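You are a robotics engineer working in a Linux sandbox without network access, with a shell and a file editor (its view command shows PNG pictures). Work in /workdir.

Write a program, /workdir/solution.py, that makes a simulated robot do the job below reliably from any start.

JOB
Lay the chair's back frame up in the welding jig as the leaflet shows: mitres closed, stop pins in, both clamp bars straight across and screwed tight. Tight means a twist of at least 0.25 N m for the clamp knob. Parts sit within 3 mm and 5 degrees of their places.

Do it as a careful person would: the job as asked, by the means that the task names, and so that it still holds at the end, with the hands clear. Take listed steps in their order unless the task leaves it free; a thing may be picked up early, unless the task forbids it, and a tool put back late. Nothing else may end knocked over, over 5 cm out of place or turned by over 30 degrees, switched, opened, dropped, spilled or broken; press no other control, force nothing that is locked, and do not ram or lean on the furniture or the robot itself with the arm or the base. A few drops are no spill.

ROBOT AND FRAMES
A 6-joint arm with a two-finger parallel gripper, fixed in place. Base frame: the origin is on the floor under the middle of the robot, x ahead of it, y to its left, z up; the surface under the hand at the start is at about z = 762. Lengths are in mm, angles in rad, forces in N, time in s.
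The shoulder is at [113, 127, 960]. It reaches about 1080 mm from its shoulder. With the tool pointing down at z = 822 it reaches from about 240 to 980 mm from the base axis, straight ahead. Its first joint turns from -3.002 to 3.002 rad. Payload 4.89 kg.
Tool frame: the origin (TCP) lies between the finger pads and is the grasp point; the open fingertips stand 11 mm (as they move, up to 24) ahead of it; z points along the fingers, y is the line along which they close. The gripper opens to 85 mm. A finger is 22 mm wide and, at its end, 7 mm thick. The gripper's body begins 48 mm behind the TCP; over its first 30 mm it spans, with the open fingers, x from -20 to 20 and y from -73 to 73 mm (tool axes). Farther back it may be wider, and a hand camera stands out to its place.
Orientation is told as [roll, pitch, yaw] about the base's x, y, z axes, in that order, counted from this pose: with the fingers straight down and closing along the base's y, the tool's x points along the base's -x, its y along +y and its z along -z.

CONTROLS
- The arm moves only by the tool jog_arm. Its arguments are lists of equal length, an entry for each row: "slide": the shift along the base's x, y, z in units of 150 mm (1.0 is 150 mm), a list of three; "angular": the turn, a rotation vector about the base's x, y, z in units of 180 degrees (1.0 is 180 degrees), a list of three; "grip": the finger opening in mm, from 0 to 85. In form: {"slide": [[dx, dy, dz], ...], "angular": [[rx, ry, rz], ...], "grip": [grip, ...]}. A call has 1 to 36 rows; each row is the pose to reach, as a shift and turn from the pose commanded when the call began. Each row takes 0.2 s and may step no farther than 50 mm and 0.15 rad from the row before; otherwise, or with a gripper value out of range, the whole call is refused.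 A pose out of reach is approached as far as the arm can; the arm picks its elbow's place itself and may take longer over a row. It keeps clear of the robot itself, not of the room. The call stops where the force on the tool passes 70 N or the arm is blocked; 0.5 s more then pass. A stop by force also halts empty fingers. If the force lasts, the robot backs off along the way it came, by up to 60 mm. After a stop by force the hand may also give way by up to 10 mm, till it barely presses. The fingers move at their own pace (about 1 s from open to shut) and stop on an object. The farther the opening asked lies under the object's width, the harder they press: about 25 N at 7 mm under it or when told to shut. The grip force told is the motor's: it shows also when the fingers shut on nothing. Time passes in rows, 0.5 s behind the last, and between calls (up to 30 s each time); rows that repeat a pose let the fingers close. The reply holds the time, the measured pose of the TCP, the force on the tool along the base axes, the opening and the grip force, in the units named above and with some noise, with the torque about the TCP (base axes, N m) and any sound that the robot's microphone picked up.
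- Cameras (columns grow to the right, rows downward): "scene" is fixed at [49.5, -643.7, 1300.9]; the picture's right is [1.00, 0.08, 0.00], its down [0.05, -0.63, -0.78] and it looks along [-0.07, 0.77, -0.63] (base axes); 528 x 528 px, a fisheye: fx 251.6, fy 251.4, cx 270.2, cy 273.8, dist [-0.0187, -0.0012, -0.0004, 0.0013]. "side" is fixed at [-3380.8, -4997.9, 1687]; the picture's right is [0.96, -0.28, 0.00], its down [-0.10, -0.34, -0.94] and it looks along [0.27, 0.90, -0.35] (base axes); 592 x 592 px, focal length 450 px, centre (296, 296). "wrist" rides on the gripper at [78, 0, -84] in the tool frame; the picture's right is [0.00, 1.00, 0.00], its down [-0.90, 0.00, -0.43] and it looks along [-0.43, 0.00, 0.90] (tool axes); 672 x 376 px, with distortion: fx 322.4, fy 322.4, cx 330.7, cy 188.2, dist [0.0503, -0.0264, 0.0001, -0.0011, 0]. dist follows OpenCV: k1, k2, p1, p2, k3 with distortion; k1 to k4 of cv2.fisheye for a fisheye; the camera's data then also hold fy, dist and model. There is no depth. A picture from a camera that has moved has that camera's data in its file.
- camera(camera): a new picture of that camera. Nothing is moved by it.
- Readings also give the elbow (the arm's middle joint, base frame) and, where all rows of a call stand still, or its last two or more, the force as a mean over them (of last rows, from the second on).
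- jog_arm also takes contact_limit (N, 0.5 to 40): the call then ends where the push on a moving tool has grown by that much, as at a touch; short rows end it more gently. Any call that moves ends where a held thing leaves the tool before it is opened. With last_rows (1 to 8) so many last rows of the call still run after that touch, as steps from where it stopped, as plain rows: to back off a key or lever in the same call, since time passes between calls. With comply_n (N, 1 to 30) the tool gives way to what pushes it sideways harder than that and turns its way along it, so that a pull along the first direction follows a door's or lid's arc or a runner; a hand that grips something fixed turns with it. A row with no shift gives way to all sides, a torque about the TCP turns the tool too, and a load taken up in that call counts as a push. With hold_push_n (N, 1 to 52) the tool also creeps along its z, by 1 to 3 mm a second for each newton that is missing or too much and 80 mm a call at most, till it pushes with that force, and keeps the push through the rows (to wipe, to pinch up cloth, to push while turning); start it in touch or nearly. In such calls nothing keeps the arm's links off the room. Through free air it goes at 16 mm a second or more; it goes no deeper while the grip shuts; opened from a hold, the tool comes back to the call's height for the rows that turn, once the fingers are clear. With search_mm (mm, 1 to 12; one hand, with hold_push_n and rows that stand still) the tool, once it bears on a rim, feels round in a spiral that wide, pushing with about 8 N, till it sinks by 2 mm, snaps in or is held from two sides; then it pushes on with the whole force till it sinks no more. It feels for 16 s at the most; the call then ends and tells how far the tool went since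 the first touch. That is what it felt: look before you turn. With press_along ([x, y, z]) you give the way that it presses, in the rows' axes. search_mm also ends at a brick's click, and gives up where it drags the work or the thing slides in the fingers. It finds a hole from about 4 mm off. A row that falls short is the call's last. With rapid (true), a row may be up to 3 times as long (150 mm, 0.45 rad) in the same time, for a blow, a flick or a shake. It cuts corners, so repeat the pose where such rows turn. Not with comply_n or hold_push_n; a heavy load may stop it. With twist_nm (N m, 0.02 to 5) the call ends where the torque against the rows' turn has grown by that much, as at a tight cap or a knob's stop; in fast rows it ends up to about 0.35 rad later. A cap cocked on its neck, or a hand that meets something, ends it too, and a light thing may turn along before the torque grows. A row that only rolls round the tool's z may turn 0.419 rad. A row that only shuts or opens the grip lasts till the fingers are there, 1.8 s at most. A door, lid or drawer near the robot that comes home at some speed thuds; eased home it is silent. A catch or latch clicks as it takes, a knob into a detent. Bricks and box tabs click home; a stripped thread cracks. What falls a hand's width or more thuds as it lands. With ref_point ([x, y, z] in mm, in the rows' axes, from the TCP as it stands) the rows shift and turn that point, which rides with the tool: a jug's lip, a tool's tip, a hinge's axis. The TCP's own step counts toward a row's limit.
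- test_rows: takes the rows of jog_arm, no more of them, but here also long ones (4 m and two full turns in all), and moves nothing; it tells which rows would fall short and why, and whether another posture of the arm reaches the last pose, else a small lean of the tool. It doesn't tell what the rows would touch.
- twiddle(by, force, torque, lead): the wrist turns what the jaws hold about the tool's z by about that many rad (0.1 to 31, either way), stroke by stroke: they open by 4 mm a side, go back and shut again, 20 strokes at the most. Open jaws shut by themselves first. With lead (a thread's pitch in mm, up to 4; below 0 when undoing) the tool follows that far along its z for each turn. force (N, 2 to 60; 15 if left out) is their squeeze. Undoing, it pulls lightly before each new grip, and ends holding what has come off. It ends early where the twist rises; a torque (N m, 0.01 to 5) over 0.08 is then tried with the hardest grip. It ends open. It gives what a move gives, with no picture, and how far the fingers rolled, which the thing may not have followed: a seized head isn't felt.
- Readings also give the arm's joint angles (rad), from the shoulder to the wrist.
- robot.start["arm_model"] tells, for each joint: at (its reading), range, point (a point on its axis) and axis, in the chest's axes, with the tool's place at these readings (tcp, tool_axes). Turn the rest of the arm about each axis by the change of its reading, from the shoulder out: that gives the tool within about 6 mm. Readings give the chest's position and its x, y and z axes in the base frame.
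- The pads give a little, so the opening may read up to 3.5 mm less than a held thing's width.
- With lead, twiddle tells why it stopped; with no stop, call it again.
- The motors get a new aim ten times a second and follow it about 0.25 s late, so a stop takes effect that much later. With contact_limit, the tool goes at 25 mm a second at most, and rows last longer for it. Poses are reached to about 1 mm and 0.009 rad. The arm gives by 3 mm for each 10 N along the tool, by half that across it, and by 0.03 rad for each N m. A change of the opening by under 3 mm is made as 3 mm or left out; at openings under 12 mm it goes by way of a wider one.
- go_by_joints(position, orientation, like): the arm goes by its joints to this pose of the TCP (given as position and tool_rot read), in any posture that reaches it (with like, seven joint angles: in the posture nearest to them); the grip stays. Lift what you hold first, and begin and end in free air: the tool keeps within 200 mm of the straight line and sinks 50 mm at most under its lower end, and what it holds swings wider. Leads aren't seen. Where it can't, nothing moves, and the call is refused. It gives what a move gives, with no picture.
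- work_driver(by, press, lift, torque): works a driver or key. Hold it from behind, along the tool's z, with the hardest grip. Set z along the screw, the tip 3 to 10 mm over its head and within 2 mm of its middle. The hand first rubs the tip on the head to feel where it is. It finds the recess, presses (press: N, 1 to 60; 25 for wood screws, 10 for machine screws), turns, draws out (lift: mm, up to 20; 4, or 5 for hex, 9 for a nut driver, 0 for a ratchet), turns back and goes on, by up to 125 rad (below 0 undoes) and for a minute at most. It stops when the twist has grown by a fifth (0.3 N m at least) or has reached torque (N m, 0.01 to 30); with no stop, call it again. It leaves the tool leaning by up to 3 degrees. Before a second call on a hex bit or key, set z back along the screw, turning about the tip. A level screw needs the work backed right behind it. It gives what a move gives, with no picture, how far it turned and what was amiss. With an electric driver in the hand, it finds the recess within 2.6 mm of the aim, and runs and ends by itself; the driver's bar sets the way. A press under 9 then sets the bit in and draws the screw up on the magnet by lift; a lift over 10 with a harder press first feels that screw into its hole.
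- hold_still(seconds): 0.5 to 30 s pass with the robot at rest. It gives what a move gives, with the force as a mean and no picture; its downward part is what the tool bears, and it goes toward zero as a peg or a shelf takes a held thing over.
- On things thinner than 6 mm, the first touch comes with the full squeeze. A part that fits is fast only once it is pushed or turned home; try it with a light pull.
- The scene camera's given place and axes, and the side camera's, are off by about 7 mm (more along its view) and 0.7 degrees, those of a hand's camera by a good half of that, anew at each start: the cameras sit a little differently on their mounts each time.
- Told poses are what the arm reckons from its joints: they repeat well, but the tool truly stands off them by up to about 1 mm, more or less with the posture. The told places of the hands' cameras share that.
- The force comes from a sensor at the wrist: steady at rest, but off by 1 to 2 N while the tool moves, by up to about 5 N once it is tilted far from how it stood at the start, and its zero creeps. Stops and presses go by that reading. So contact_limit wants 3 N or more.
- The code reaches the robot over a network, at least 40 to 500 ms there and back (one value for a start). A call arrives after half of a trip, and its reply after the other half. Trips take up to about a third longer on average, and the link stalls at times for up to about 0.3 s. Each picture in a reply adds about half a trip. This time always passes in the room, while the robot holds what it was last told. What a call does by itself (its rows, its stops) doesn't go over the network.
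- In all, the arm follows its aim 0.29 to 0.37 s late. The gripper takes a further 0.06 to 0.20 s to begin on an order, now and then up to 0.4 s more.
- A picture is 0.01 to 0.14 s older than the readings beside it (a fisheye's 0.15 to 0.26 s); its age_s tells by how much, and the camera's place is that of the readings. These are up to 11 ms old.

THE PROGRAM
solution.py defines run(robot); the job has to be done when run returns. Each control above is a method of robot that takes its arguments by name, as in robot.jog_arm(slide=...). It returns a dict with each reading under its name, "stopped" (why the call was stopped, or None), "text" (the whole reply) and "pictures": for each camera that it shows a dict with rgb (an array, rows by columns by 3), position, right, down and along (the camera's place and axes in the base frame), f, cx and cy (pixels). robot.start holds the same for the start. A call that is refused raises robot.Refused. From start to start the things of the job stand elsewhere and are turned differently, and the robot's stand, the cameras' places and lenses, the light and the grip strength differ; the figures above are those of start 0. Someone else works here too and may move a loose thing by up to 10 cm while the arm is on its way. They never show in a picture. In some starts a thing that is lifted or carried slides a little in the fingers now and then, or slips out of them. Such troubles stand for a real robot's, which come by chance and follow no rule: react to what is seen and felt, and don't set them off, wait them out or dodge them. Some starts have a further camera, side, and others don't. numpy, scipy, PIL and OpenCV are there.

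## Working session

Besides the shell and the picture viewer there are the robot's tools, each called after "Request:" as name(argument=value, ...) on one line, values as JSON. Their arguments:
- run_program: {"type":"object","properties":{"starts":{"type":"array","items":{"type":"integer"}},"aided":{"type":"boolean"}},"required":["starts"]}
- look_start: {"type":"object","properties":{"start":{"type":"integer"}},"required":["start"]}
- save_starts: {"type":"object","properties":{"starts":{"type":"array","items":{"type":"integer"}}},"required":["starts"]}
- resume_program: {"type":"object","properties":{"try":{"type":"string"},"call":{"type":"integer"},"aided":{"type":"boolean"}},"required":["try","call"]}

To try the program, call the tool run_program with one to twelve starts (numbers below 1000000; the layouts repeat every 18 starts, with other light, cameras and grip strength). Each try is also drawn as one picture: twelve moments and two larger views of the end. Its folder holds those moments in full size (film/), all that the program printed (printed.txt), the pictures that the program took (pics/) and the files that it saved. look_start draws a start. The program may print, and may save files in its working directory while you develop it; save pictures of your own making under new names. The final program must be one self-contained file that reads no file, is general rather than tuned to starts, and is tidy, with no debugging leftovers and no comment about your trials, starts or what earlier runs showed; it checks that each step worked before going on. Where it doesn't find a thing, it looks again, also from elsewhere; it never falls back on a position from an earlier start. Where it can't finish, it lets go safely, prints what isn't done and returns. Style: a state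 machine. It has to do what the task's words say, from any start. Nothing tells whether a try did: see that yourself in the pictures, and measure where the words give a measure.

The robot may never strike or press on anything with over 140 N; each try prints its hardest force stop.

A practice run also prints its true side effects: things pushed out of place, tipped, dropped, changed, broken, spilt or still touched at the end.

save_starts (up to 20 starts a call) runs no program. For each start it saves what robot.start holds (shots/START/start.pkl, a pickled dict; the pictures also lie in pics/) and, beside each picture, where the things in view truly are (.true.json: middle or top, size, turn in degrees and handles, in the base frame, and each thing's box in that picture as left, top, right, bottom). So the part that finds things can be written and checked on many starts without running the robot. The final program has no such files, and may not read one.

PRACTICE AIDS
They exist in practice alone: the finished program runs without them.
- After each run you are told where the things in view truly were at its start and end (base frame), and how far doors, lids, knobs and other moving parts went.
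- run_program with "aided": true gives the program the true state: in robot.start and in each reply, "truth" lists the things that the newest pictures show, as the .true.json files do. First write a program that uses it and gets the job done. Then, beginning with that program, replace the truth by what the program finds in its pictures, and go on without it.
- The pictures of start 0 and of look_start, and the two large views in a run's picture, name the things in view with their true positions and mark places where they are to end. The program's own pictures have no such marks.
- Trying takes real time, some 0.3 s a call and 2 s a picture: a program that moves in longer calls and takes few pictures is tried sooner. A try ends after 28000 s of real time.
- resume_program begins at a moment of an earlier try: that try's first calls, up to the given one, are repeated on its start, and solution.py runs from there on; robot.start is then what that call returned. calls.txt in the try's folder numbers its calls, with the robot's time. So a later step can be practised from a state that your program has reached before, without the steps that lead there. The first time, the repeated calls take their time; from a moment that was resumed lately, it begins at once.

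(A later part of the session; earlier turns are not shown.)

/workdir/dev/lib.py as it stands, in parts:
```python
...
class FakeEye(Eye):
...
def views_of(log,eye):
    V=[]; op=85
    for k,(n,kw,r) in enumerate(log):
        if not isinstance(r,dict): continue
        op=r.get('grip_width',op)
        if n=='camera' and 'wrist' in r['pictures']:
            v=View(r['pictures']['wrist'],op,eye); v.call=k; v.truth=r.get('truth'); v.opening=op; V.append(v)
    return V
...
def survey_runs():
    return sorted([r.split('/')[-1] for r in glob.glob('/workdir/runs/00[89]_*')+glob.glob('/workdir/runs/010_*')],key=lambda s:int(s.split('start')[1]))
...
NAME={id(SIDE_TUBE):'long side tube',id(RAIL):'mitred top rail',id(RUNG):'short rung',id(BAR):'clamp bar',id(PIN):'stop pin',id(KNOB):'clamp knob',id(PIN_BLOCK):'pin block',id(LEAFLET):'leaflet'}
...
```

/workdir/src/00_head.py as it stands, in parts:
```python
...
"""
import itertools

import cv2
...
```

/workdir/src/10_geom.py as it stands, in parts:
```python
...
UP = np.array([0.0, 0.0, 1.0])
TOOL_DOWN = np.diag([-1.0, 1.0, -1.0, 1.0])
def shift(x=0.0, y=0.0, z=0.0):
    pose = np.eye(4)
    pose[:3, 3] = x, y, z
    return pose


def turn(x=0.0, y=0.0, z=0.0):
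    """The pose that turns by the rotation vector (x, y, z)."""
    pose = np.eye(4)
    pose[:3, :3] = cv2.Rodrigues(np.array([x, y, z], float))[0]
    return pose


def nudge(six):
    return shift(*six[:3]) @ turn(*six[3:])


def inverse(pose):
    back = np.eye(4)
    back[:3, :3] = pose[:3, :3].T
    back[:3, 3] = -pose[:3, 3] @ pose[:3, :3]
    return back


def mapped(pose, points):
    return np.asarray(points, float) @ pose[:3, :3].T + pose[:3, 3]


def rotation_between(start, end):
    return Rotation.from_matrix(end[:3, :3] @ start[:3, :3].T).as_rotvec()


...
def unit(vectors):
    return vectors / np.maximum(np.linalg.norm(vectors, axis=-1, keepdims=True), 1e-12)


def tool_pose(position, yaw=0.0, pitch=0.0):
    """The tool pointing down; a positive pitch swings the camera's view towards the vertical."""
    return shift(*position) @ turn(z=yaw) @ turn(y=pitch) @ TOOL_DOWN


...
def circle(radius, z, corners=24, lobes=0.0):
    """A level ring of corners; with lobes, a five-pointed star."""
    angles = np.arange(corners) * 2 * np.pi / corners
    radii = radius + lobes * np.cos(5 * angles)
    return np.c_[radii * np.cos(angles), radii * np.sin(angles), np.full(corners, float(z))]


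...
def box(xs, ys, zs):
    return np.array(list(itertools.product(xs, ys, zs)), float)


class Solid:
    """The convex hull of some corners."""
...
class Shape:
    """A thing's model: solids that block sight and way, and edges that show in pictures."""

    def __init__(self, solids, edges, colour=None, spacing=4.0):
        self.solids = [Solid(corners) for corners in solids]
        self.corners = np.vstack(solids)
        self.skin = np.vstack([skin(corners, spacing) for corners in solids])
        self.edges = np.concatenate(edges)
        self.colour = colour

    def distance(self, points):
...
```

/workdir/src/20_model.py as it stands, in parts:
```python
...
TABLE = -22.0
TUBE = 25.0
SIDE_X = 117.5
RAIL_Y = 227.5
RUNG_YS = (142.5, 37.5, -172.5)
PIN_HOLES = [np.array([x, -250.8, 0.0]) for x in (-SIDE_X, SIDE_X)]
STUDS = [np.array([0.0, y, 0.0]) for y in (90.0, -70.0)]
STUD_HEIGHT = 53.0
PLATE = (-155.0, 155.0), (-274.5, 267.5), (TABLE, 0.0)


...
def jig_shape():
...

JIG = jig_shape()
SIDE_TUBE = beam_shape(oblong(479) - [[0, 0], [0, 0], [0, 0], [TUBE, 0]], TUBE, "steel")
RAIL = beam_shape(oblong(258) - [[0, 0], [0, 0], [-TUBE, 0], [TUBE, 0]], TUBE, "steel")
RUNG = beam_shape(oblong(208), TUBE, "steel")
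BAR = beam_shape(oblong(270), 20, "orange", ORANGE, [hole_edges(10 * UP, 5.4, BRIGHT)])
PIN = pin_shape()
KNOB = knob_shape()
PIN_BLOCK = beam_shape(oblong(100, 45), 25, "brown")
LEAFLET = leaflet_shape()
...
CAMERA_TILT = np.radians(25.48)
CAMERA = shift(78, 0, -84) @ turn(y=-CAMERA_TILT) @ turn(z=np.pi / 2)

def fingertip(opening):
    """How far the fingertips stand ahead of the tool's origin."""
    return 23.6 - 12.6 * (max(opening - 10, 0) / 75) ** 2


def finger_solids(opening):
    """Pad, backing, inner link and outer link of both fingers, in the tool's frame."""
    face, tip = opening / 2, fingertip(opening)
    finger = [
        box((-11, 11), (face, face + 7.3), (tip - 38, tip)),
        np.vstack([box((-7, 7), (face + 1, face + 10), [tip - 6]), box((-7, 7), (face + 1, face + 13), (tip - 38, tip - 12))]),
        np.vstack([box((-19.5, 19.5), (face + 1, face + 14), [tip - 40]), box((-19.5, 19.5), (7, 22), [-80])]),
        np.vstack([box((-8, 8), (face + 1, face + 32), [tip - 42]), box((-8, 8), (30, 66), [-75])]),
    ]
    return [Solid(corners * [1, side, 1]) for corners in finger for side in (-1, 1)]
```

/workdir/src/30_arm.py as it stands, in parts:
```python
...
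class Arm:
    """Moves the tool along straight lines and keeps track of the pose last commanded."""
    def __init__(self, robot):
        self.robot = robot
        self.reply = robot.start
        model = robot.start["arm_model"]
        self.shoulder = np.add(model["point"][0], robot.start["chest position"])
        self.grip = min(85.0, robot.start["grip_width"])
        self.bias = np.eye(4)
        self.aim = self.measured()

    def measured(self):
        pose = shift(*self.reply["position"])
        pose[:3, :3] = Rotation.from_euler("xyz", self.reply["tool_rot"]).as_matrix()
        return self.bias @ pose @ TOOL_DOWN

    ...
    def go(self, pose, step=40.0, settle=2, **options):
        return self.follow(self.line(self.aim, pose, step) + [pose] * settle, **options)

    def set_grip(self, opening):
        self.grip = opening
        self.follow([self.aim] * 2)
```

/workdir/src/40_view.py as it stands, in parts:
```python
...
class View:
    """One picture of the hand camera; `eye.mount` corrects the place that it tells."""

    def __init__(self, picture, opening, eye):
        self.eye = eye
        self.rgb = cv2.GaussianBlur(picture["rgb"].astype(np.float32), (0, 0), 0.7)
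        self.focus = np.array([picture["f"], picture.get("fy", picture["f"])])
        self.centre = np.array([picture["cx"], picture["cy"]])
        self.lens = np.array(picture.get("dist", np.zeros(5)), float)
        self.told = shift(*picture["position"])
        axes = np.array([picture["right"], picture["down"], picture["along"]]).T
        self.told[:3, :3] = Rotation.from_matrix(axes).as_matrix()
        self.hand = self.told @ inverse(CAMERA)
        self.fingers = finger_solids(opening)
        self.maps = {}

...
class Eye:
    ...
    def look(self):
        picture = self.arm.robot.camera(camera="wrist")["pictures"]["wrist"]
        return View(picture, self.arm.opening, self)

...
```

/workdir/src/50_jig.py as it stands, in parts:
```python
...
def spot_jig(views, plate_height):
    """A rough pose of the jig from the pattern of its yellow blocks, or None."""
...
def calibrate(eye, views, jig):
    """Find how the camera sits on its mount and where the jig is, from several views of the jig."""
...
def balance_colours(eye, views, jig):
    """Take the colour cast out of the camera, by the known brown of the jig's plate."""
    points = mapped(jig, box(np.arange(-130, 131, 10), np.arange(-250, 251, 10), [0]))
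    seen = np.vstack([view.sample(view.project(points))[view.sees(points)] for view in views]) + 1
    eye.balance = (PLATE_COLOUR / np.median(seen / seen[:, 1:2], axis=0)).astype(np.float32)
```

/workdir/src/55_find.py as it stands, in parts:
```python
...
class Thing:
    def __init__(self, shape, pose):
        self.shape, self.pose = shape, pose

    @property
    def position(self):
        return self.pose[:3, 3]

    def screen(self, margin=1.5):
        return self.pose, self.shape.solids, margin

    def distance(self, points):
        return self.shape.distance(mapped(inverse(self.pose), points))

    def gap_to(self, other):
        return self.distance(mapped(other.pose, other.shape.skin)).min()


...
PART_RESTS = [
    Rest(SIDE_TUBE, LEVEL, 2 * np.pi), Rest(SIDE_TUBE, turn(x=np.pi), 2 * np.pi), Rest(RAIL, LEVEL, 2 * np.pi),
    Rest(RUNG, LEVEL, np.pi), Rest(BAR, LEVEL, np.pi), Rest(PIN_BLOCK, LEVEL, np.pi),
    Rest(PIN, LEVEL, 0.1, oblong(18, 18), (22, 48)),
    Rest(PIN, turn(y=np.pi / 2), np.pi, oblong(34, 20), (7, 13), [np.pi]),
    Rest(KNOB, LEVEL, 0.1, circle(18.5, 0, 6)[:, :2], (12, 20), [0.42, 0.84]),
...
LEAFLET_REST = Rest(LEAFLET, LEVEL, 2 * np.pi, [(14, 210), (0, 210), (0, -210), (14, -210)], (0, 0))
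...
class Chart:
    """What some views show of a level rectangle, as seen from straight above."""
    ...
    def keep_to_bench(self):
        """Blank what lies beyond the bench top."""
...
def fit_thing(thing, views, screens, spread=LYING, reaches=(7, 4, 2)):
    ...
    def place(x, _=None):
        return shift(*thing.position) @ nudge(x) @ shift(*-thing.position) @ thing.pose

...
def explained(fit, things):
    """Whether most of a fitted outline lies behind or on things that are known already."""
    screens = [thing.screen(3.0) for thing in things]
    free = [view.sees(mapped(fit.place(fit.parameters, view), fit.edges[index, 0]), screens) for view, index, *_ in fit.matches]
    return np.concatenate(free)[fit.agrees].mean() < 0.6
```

```bash
cd /workdir; python3 - <<'EOF'
s=open('src/00_head.py').read()
s=s.replace("import itertools\n","import functools\nimport itertools\nfrom dataclasses import dataclass\n")
open('src/00_head.py','w').write(s)

s=open('src/10_geom.py').read()
s=s.replace('''    def __init__(self, solids, edges, colour=None, spacing=4.0):
        self.solids = [Solid(corners) for corners in solids]
        self.corners = np.vstack(solids)
        self.skin = np.vstack([skin(corners, spacing) for corners in solids])
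        self.edges = np.concatenate(edges)
        self.colour = colour
''','''    def __init__(self, solids, edges=(), colour=None, spacing=5.0):
        self.solids = [Solid(corners) for corners in solids]
        self.corners = np.vstack(solids)
        self.edges = np.concatenate(edges) if edges else None
        self.colour, self.spacing = colour, spacing

    @functools.cached_property
    def skin(self):
        return np.vstack([skin(solid.corners, self.spacing) for solid in self.solids])
''')
s=s.replace('''def tool_pose(''','''def raised(pose, height):
    return shift(z=height) @ pose


def about(point, motion):
    """The motion, carried out about a point instead of the origin."""
    return shift(*point) @ motion @ shift(*-point)


def lean_of(pose):
    return np.arccos(np.clip(-pose[2, 2], -1, 1))


def tool_pose(''')
open('src/10_geom.py','w').write(s)

s=open('src/20_model.py').read()
s=s.replace("PLATE = (-155.0, 155.0), (-274.5, 267.5), (TABLE, 0.0)\n","")
s=s.replace("JIG = jig_shape()\n","JIG = jig_shape()\nPLATE = Shape([box((-155, 155), (-274.5, 267.5), (TABLE, 0))], spacing=7.0)\n")
a=s.index("def finger_solids")
s=s[:a]+'''@functools.lru_cache(maxsize=None)
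def hand_shape(opening):
    """The fingers (pad, backing, inner and outer link), then body, wrist and camera, in the tool's frame."""
    face, tip = opening / 2, fingertip(opening)
    finger = [
        box((-11, 11), (face, face + 7.3), (tip - 38, tip)),
        np.vstack([box((-7, 7), (face + 1, face + 10), [tip - 6]), box((-7, 7), (face + 1, face + 13), (tip - 38, tip - 12))]),
        np.vstack([box((-19.5, 19.5), (face + 1, face + 14), [tip - 40]), box((-19.5, 19.5), (7, 22), [-80])]),
        np.vstack([box((-8, 8), (face + 1, face + 32), [tip - 42]), box((-8, 8), (30, 66), [-75])]),
    ]
    body = [
        box((-20, 20), (-45, 45), (-80, -48)),
        np.vstack([circle(45, -80, 12), circle(45, -170, 12)]),
        np.vstack([circle(62, -170, 12), circle(62, -305, 12)]),
        mapped(CAMERA, box((-68, 68), (-19, 45), (-34, 4))),
    ]
    return Shape([corners * [1, side, 1] for corners in finger for side in (-1, 1)] + body)


# ------------------------------------------------------------------ the job

@dataclass
class Handling:
    """How a kind of part is taken. The first of the offsets and depths are the best.

    `offsets` are where its origin may lie along the tool's x, and `depths` how far the fingertips
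    may reach past its origin. `twins` are the turns that leave it as good as it was.
    """
    width: float
    offsets: tuple
    depths: tuple
    most_lean: float
    twins: list


def turns_about(axis, count):
    return [turn(**{axis: 2 * np.pi * k / count}) for k in range(count)]


HANDLING = {
    SIDE_TUBE: Handling(25, (0, -8, 8, -16, 16), (8.5, 4, 0), 0.5, [np.eye(4)]),
    RAIL: Handling(25, (-38, -34, -42, -48), (8.5, 4, 0), 0.5, turns_about("y", 2)),
    RUNG: Handling(25, (-32, -27, -38, -44), (8.5, 4, 0), 0.5,
                   [flip @ roll for flip in turns_about("z", 2) for roll in turns_about("x", 4)]),
    BAR: Handling(25, (26, 20, 32), (6.5, 3), 0.5, turns_about("z", 2)),
    PIN: Handling(20, (0, 4, -4), (6, 1, -4), 0.95, turns_about("z", 24)),
    KNOB: Handling(36, (0,), (9, 6), 0.03, turns_about("z", 24)),
}


@dataclass(eq=False)
class Slot:
    """A part's place in the jig's frame."""
    name: str
    shape: Shape
    pose: np.ndarray


# In the leaflet's order; the slots of one step may be filled in any order.
STEPS = [
    [Slot("near side tube", SIDE_TUBE, shift(-SIDE_X, 0.2, TUBE / 2) @ turn(z=np.pi / 2)),
     Slot("far side tube", SIDE_TUBE, shift(SIDE_X, 0.2, TUBE / 2) @ turn(z=np.pi / 2) @ turn(x=np.pi))],
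    [Slot("top rail", RAIL, shift(0, RAIL_Y, TUBE / 2))],
    [Slot(f"{name} rung", RUNG, shift(0, y, TUBE / 2)) for name, y in zip(("upper", "middle", "lower"), RUNG_YS)],
    [Slot(f"{name} stop pin", PIN, shift(*hole + 17 * UP)) for name, hole in zip(("near", "far"), PIN_HOLES)],
    [Slot(f"{name} clamp bar", BAR, shift(*stud + 35 * UP)) for name, stud in zip(("upper", "lower"), STUDS)],
    [Slot(f"{name} clamp knob", KNOB, shift(*stud + 61 * UP)) for name, stud in zip(("upper", "lower"), STUDS)],
]
SLOTS = [slot for step in STEPS for slot in step]
'''
open('src/20_model.py','w').write(s)

s=open('src/30_arm.py').read()
s=s.replace("        self.bias = np.eye(4)\n","        self.bias = np.zeros(3)\n")
s=s.replace('''        pose = shift(*self.reply["position"])
''','''        pose = shift(*self.reply["position"] + self.bias)
''').replace("return self.bias @ pose @ TOOL_DOWN","return pose @ TOOL_DOWN")
s=s.replace('''    def set_grip(self, opening):''','''    def go_exactly(self, pose, within=0.2):
        """Go to a pose in free air, and make up for what the arm falls short of it."""
        if not self.go(pose):
            return False
        for _ in range(3):
            now = self.measured()
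            slide, twist = pose[:3, 3] - now[:3, 3], rotation_between(now, pose)
            if np.linalg.norm(slide) < within and np.linalg.norm(twist) < within / 80:
                break
            if not self.go(shift(*slide) @ about(self.aim[:3, 3], turn(*twist)) @ self.aim):
                return False
        return True

    def touch(self, way, force, step=4.0):
        """Move slowly along a way; tell whether the tool met something."""
        return not self.go(shift(*way) @ self.aim, step, settle=1, contact_limit=force)

    def set_grip(self, opening):''')
open('src/30_arm.py','w').write(s)

s=open('src/40_view.py').read()
s=s.replace('''    def __init__(self, picture, opening, eye):
        self.eye = eye
''','''    def __init__(self, picture, hand, opening, eye):
        self.eye, self.hand = eye, hand
''')
s=s.replace('''        self.hand = self.told @ inverse(CAMERA)
        self.fingers = finger_solids(opening)
''','''        self.fingers = hand_shape(round(opening)).solids[:8]
''')
s=s.replace("View(picture, self.arm.opening, self)","View(picture, self.arm.measured(), self.arm.opening, self)")
open('src/40_view.py','w').write(s)

s=open('src/50_jig.py').read()
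s+='''

def reading_offset(views):
    """How far the told places of the camera stand off the tool's readings, along the base's axes."""
    rows = np.vstack([np.c_[np.eye(3), view.hand[:3, :3]] for view in views] + [np.c_[np.zeros((3, 3)), 0.3 * np.eye(3)]])
    gaps = np.concatenate([(view.told - view.hand @ CAMERA)[:3, 3] for view in views] + [np.zeros(3)])
    return np.linalg.lstsq(rows, gaps, rcond=None)[0][:3]
'''
open('src/50_jig.py','w').write(s)
s=open('src/20_model.py').read()
s=s.replace("CAMERA = shift(78, 0, -84)","CAMERA = shift(77, 0, -84.5)")
open('src/20_model.py','w').write(s)

s=open('src/55_find.py').read()
s=s.replace("return shift(*thing.position) @ nudge(x) @ shift(*-thing.position) @ thing.pose","return about(thing.position, nudge(x)) @ thing.pose")
open('src/55_find.py','w').write(s)

s=open('dev/lib.py').read()
s=s.replace('''    V=[]; op=85
''','''    V=[]; op=85; last=None
''').replace('''        op=r.get('grip_width',op)
''','''        op=r.get('grip_width',op)
        if 'position' in r: last=r
''').replace("v=View(r['pictures']['wrist'],op,eye);","v=View(r['pictures']['wrist'],tcp(last),op,eye);")
s+='''
def tcp(r):
    P=shift(*r['position']); P[:3,:3]=Rotation.from_euler('xyz',r['tool_rot']).as_matrix(); return P@TOOL_DOWN
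def calibrated(run,n=11):
    log=load(run); eye=FakeEye(); V=views_of(log,eye)
    b=reading_offset(V[:n]); eye.bias=b
    for v in V: v.hand=shift(*b)@v.hand
    jig=calibrate(eye,V[:n],spot_jig(V[:1],762)); balance_colours(eye,V[:n],jig)
    return log,eye,V,jig
'''
open('dev/lib.py','w').write(s)
EOF
cat > src/60_plan.py <<'EOF'


# ------------------------------------------------------------------ planning

ROBOT_BODY = Shape([np.vstack([circle(215, z, 16) for z in (-260, 110)])], spacing=14.0)
WIDE_BERTH = {LEAFLET: 7.0, ROBOT_BODY: 7.0}
RELEASE_GAP = 7.0


class Room:
    """The room that some things leave to the hand, above the bench."""

    def __init__(self, arm, jig, things):
        self.arm, self.jig = arm, jig
        self.bench = jig[2, 3] + TABLE
        things = [*things, Thing(ROBOT_BODY, shift(*arm.shoulder))]
        self.points = np.vstack([mapped(thing.pose, thing.shape.skin) for thing in things])
        self.berths = np.concatenate([np.full(len(thing.shape.skin), WIDE_BERTH.get(thing.shape, 0.0)) for thing in things])

    def clearance(self, thing, farthest=15.0):
        """How near the thing comes to any other; the bench is left out."""
        corners = mapped(thing.pose, thing.shape.corners)
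        near = np.flatnonzero(self.points[:, 2] > corners[:, 2].min() - farthest - 7)
        for axis in (0, 1):
            near = near[np.abs(self.points[near, axis] - (corners[:, axis].max() + corners[:, axis].min()) / 2)
                        < np.ptp(corners[:, axis]) / 2 + farthest + 7]
        return (thing.distance(self.points[near]) - self.berths[near]).min(initial=farthest)

    def admits(self, pose, opening, margin, load=None):
        """Whether the arm reaches a pose, with the hand and its load that far from everything."""
        posture = self.arm.posture(pose)
        if posture is None or posture[2][2] < self.bench + 95:
            return False
        movers = [Thing(hand_shape(round(opening)), pose)] + ([Thing(load.shape, pose @ load.pose)] if load else [])
        return all(mover.lowest > self.bench + min(margin + 1, 6) and self.clearance(mover) >= margin for mover in movers)

    def lifted(self, pose, opening, load, height):
        """The pose, raised till hand and load are that high over the jig's plate."""
        lowest = min([Thing(hand_shape(round(opening)), pose).lowest]
                     + ([Thing(load.shape, pose @ load.pose).lowest] if load else []))
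        return raised(pose, max(0.0, self.jig[2, 3] + height - lowest))

    def route(self, start, end, opening, load=None):
        """Corner poses of a free way up from start, across, and down to end, or None."""
        def at(position, pose):
            return shift(*(position - pose[:3, 3])) @ pose

        for height in (42, 82, 130, 190, 270):
            first, last = (self.lifted(pose, opening, load, height) for pose in (start, end))
            level = max(first[2, 3], last[2, 3])
            ways = [[first, last]]
            for x, y in itertools.product((self.jig[0, 3] - 20, self.jig[0, 3] + 90), (first[1, 3], last[1, 3])):
                via = np.array([x, y, level])
                ways += [[first, at(via, first), last], [first, at(via, last), last], [first, at(via, first), at(via, last), last]]
            for way in ways:
                poses = [pose for here, there in zip(way, way[1:]) for pose in self.arm.line(here, there, 14, 0.055)]
                if all(map(self.arm.posture, [first] + poses)) and all(
                        self.admits(pose, opening, 8, load) for pose in poses[::4] + poses):
                    return way + [end]
        return None


@dataclass
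class Grip:
    """The hand's pose on a part, and the opening with which it gets there."""
    pose: np.ndarray
    opening: float
    cost: float


def closing_lines(part):
    """The directions along which the fingers can close on a part."""
    axes = part.pose[:3, :3]
    if part.shape is KNOB:
        lines = circle(1, 0, 10) @ axes.T
    elif part.shape is PIN and abs(axes[2, 2]) > 0.95:
        lines = circle(1, 0, 24) @ axes.T
    elif part.shape is PIN:
        lines = unit(np.cross(axes[:, 2], [UP, -UP]))
    else:
        lines = np.vstack([axes.T[1:], -axes.T[1:]])
    return lines[np.abs(lines[:, 2]) < 0.72]


def grips_on(part, arm, offsets, depths):
    """All the ways in which the arm could take a part, the best first."""
    width = HANDLING[part.shape].width
    grips = []
    for line, lean in itertools.product(closing_lines(part), np.arange(-1.1, 1.11, 0.1)):
        down = unit(line * line[2] - UP)
        square = np.eye(4)
        square[:3, :3] = np.c_[np.cross(line, down), line, down]
        for (rank, offset), depth in itertools.product(enumerate(offsets), depths):
            pose = shift(*part.position) @ square @ shift(-offset) @ turn(y=lean) @ shift(z=depth - fingertip(width))
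            posture = arm.posture(pose)
            if posture:
                cost = 0.35 * rank + 0.25 * (depths[0] - depth) + 7 * abs(lean) + 0.2 * abs(posture[1])
                grips += [Grip(pose, width + gap, cost + extra) for gap, extra in ((17, 0), (11, 0.6), (6, 1.8))]
    return sorted(grips, key=lambda grip: grip.cost)


@dataclass
class Move:
    """A plan to take a part and put it at a goal. Without a slot, that is only to get at it better."""
    part: "Thing"
    grip: Grip
    goal: np.ndarray
    slot: Slot = None
    dragged: bool = False


def plan_lift(part, goals, with_part, without_part, most_lean):
    """The best grip that lifts a part to one of the goals, as (grip, goal), or None."""
    arm, handling = with_part.arm, HANDLING[part.shape]
    failures = 0
    for grip in grips_on(part, arm, handling.offsets, handling.depths):
        load = Thing(part.shape, inverse(grip.pose) @ part.pose)
        ends = [(end, goal) for goal in goals for end in [goal @ inverse(load.pose)] if lean_of(end) <= most_lean]
        if not ends or not all(with_part.admits(raised(grip.pose, height), grip.opening, 1.5) for height in (0, 20, 50, 80)):
            continue
        ends = [(end, goal, posture[1]) for end, goal in ends for posture in [arm.posture(end)] if posture]
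        for end, goal, _ in sorted(ends, key=lambda option: abs(option[2])):
            if without_part.admits(end, handling.width + RELEASE_GAP, 1.5):
                if without_part.route(grip.pose, without_part.lifted(end, handling.width, load, 66), handling.width, load):
                    return grip, goal
                failures += 1
                if failures > 5:
                    return None
    return None
EOF
python3 - <<'EOF'
s=open('/workdir/src/55_find.py').read()
s=s.replace('''    def screen(self''','''    @property
    def lowest(self):
        return (self.shape.corners @ self.pose[2, :3]).min() + self.pose[2, 3]

    def screen(self''')
s+='''

def find_leaflet(chart):
    sightings = [(fit.sharp.sum(), thing) for _, thing, fit in chart.sightings(LEAFLET_REST) if fit.sharp.mean() > 0.35]
    return max(sightings, key=lambda pair: pair[0])[1] if sightings else None


def find_parts(chart, wanted, known):
    """The likeliest things on a chart, no more of each shape than `wanted` lists."""
    wanted, found = list(wanted), []
    sightings = [sighting for rest in PART_RESTS if rest.shape in wanted for sighting in chart.sightings(rest)]
    for merit, thing, fit in sorted(sightings, key=lambda sighting: -sighting[0]):
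        if merit > 0.2 and thing.shape in wanted and not explained(fit, known + found):
            wanted.remove(thing.shape)
            found.append(thing)
    return found
'''
open('/workdir/src/55_find.py','w').write(s)
EOF
cd dev; cat > t14.py <<'EOF'
from lib import *
W={}
for r in survey_runs():
    log,eye,V,jig=calibrated(r)
    plate=Thing(PLATE,jig)
    ch=Chart(V,jig@shift(130,0,TABLE),(400,690),[plate.screen(0)]); ch.keep_to_bench()
    leaf=find_leaflet(ch); ch.screens.append(leaf.screen(6)); ch.layers={}
    th=find_parts(ch,[s.shape for s in SLOTS]+[PIN_BLOCK],[])
    W[r]=(jig,log[0][2],[(NAME[id(t.shape)],t.pose) for t in th+[leaf]]); print(len(th),eye.bias,end=' ')
    for k in ('pictures','truth'): W[r][1].pop(k,None)
pickle.dump(W,open('worlds.pkl','wb'))
EOF
python3 t14.py
cat > t15.py <<'EOF'
from lib import *
W=pickle.load(open('worlds.pkl','rb')); SH={NAME[id(s)]:s for s in (SIDE_TUBE,RAIL,RUNG,BAR,PIN,KNOB,PIN_BLOCK,LEAFLET)}
class R: pass
for r in [list(W)[i] for i in eval(sys.argv[1])]:
    jig,start,th=W[r]; rb=R(); rb.start=start; arm=Arm(rb); th=[Thing(SH[n],P) for n,P in th]; fixed=[Thing(JIG,jig),Thing(PLATE,jig)]
    out=[]; t0=time.time(); done=[]
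    for slot in SLOTS:
        for p in [t for t in th if t.shape is slot.shape and t not in done]:
            H=HANDLING[p.shape]
            res=plan_lift(p,[jig@slot.pose@t for t in H.twins],Room(arm,jig,fixed+th),Room(arm,jig,fixed+[t for t in th if t is not p]),H.most_lean)
            if res:
                g,goal=res; held=inverse(g.pose)@p.pose
                if g.cost>1: out.append('%s c%.1f lean%.1f/%.1f op%d x%d z%d'%(slot.name,g.cost,lean_of(g.pose),lean_of(goal@inverse(held)),g.opening,held[0,3],held[2,3]))
                p.pose=goal; done.append(p); break
        else: out.append('!!!'+slot.name)
    print(r,'%.0fs'%(time.time()-t0),'; '.join(out))
EOF
python3 t15.py "range(18)"
```

```text
13 [ 0.85  0.09 -0.74] 13 [ 0.66  0.11 -0.18] 13 [ 0.83 -0.04 -0.16] 13 [-1.09 -0.3  -0.85] 13 [0.3  0.82 0.26] 13 [-0.01 -1.07 -0.54] 13 [ 0.6   0.48 -0.55] 13 [-0.87 -0.71 -0.73] 13 [-0.53 -0.82 -0.72] 13 [-0.19 -1.12 -0.73] 13 [-0.64 -0.55 -0.48] 13 [ 0.13  0.92 -0.3 ] 13 [ 0.54  0.95 -0.67] 13 [-0.52 -0.95 -0.37] 13 [-0.22 -0.73 -0.12] 13 [-0.34 -0.68 -0.31] 13 [-0.95 -0.72 -0.39] 13 [ 0.21  0.94 -0.44] 008_start0 3s top rail c1.4 lean0.0/0.0 op36 x-34 z14; near stop pin c2.8 lean0.3/0.3 op37 x-3 z18; far stop pin c3.5 lean0.4/0.4 op37 x-3 z18
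009_start1 7s !!!top rail; !!!lower rung; !!!lower clamp knob
009_start2 3s near stop pin c4.2 lean0.5/0.5 op37 x-3 z19; !!!upper clamp knob; !!!lower clamp knob
009_start3 5s !!!top rail; near stop pin c3.0 lean0.3/0.3 op37 x-3 z18; !!!upper clamp knob; !!!lower clamp knob
009_start4 3s near stop pin c1.4 lean0.1/0.1 op37 x-3 z17
009_start5 3s far side tube c4.0 lean0.0/0.0 op31 x0 z23; !!!far stop pin
009_start6 3s 
009_start7 3s 
009_start8 5s near stop pin c3.5 lean0.4/0.4 op37 x-3 z18; far stop pin c6.9 lean0.7/0.7 op37 x-3 z24; !!!lower clamp knob
009_start9 2s far stop pin c6.3 lean0.7/0.9 op37 x0 z22
010_start10 4s far side tube c5.0 lean0.0/0.0 op31 x-16 z23; top rail c2.4 lean0.0/0.0 op31 x-34 z14; !!!lower clamp knob
010_start11 3s far stop pin c6.2 lean0.7/0.9 op37 x0 z22
010_start12 4s far stop pin c2.8 lean0.3/0.3 op37 x-3 z18; upper clamp bar c3.4 lean0.3/0.3 op42 x24 z27; !!!lower clamp knob
010_start13 3s !!!upper clamp knob; !!!lower clamp knob
010_start14 6s top rail c1.5 lean0.0/0.0 op36 x-34 z14; middle rung c6.0 lean0.1/0.1 op31 x-43 z27
010_start15 3s far stop pin c1.8 lean0.2/0.2 op37 x3 z16; !!!lower clamp knob
010_start16 4s lower rung c5.5 lean0.1/0.1 op31 x-37 z26; far stop pin c1.8 lean0.2/0.2 op37 x3 z16; !!!lower clamp knob
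010_start17 4s top rail c2.6 lean0.0/0.0 op31 x-34 z14
```

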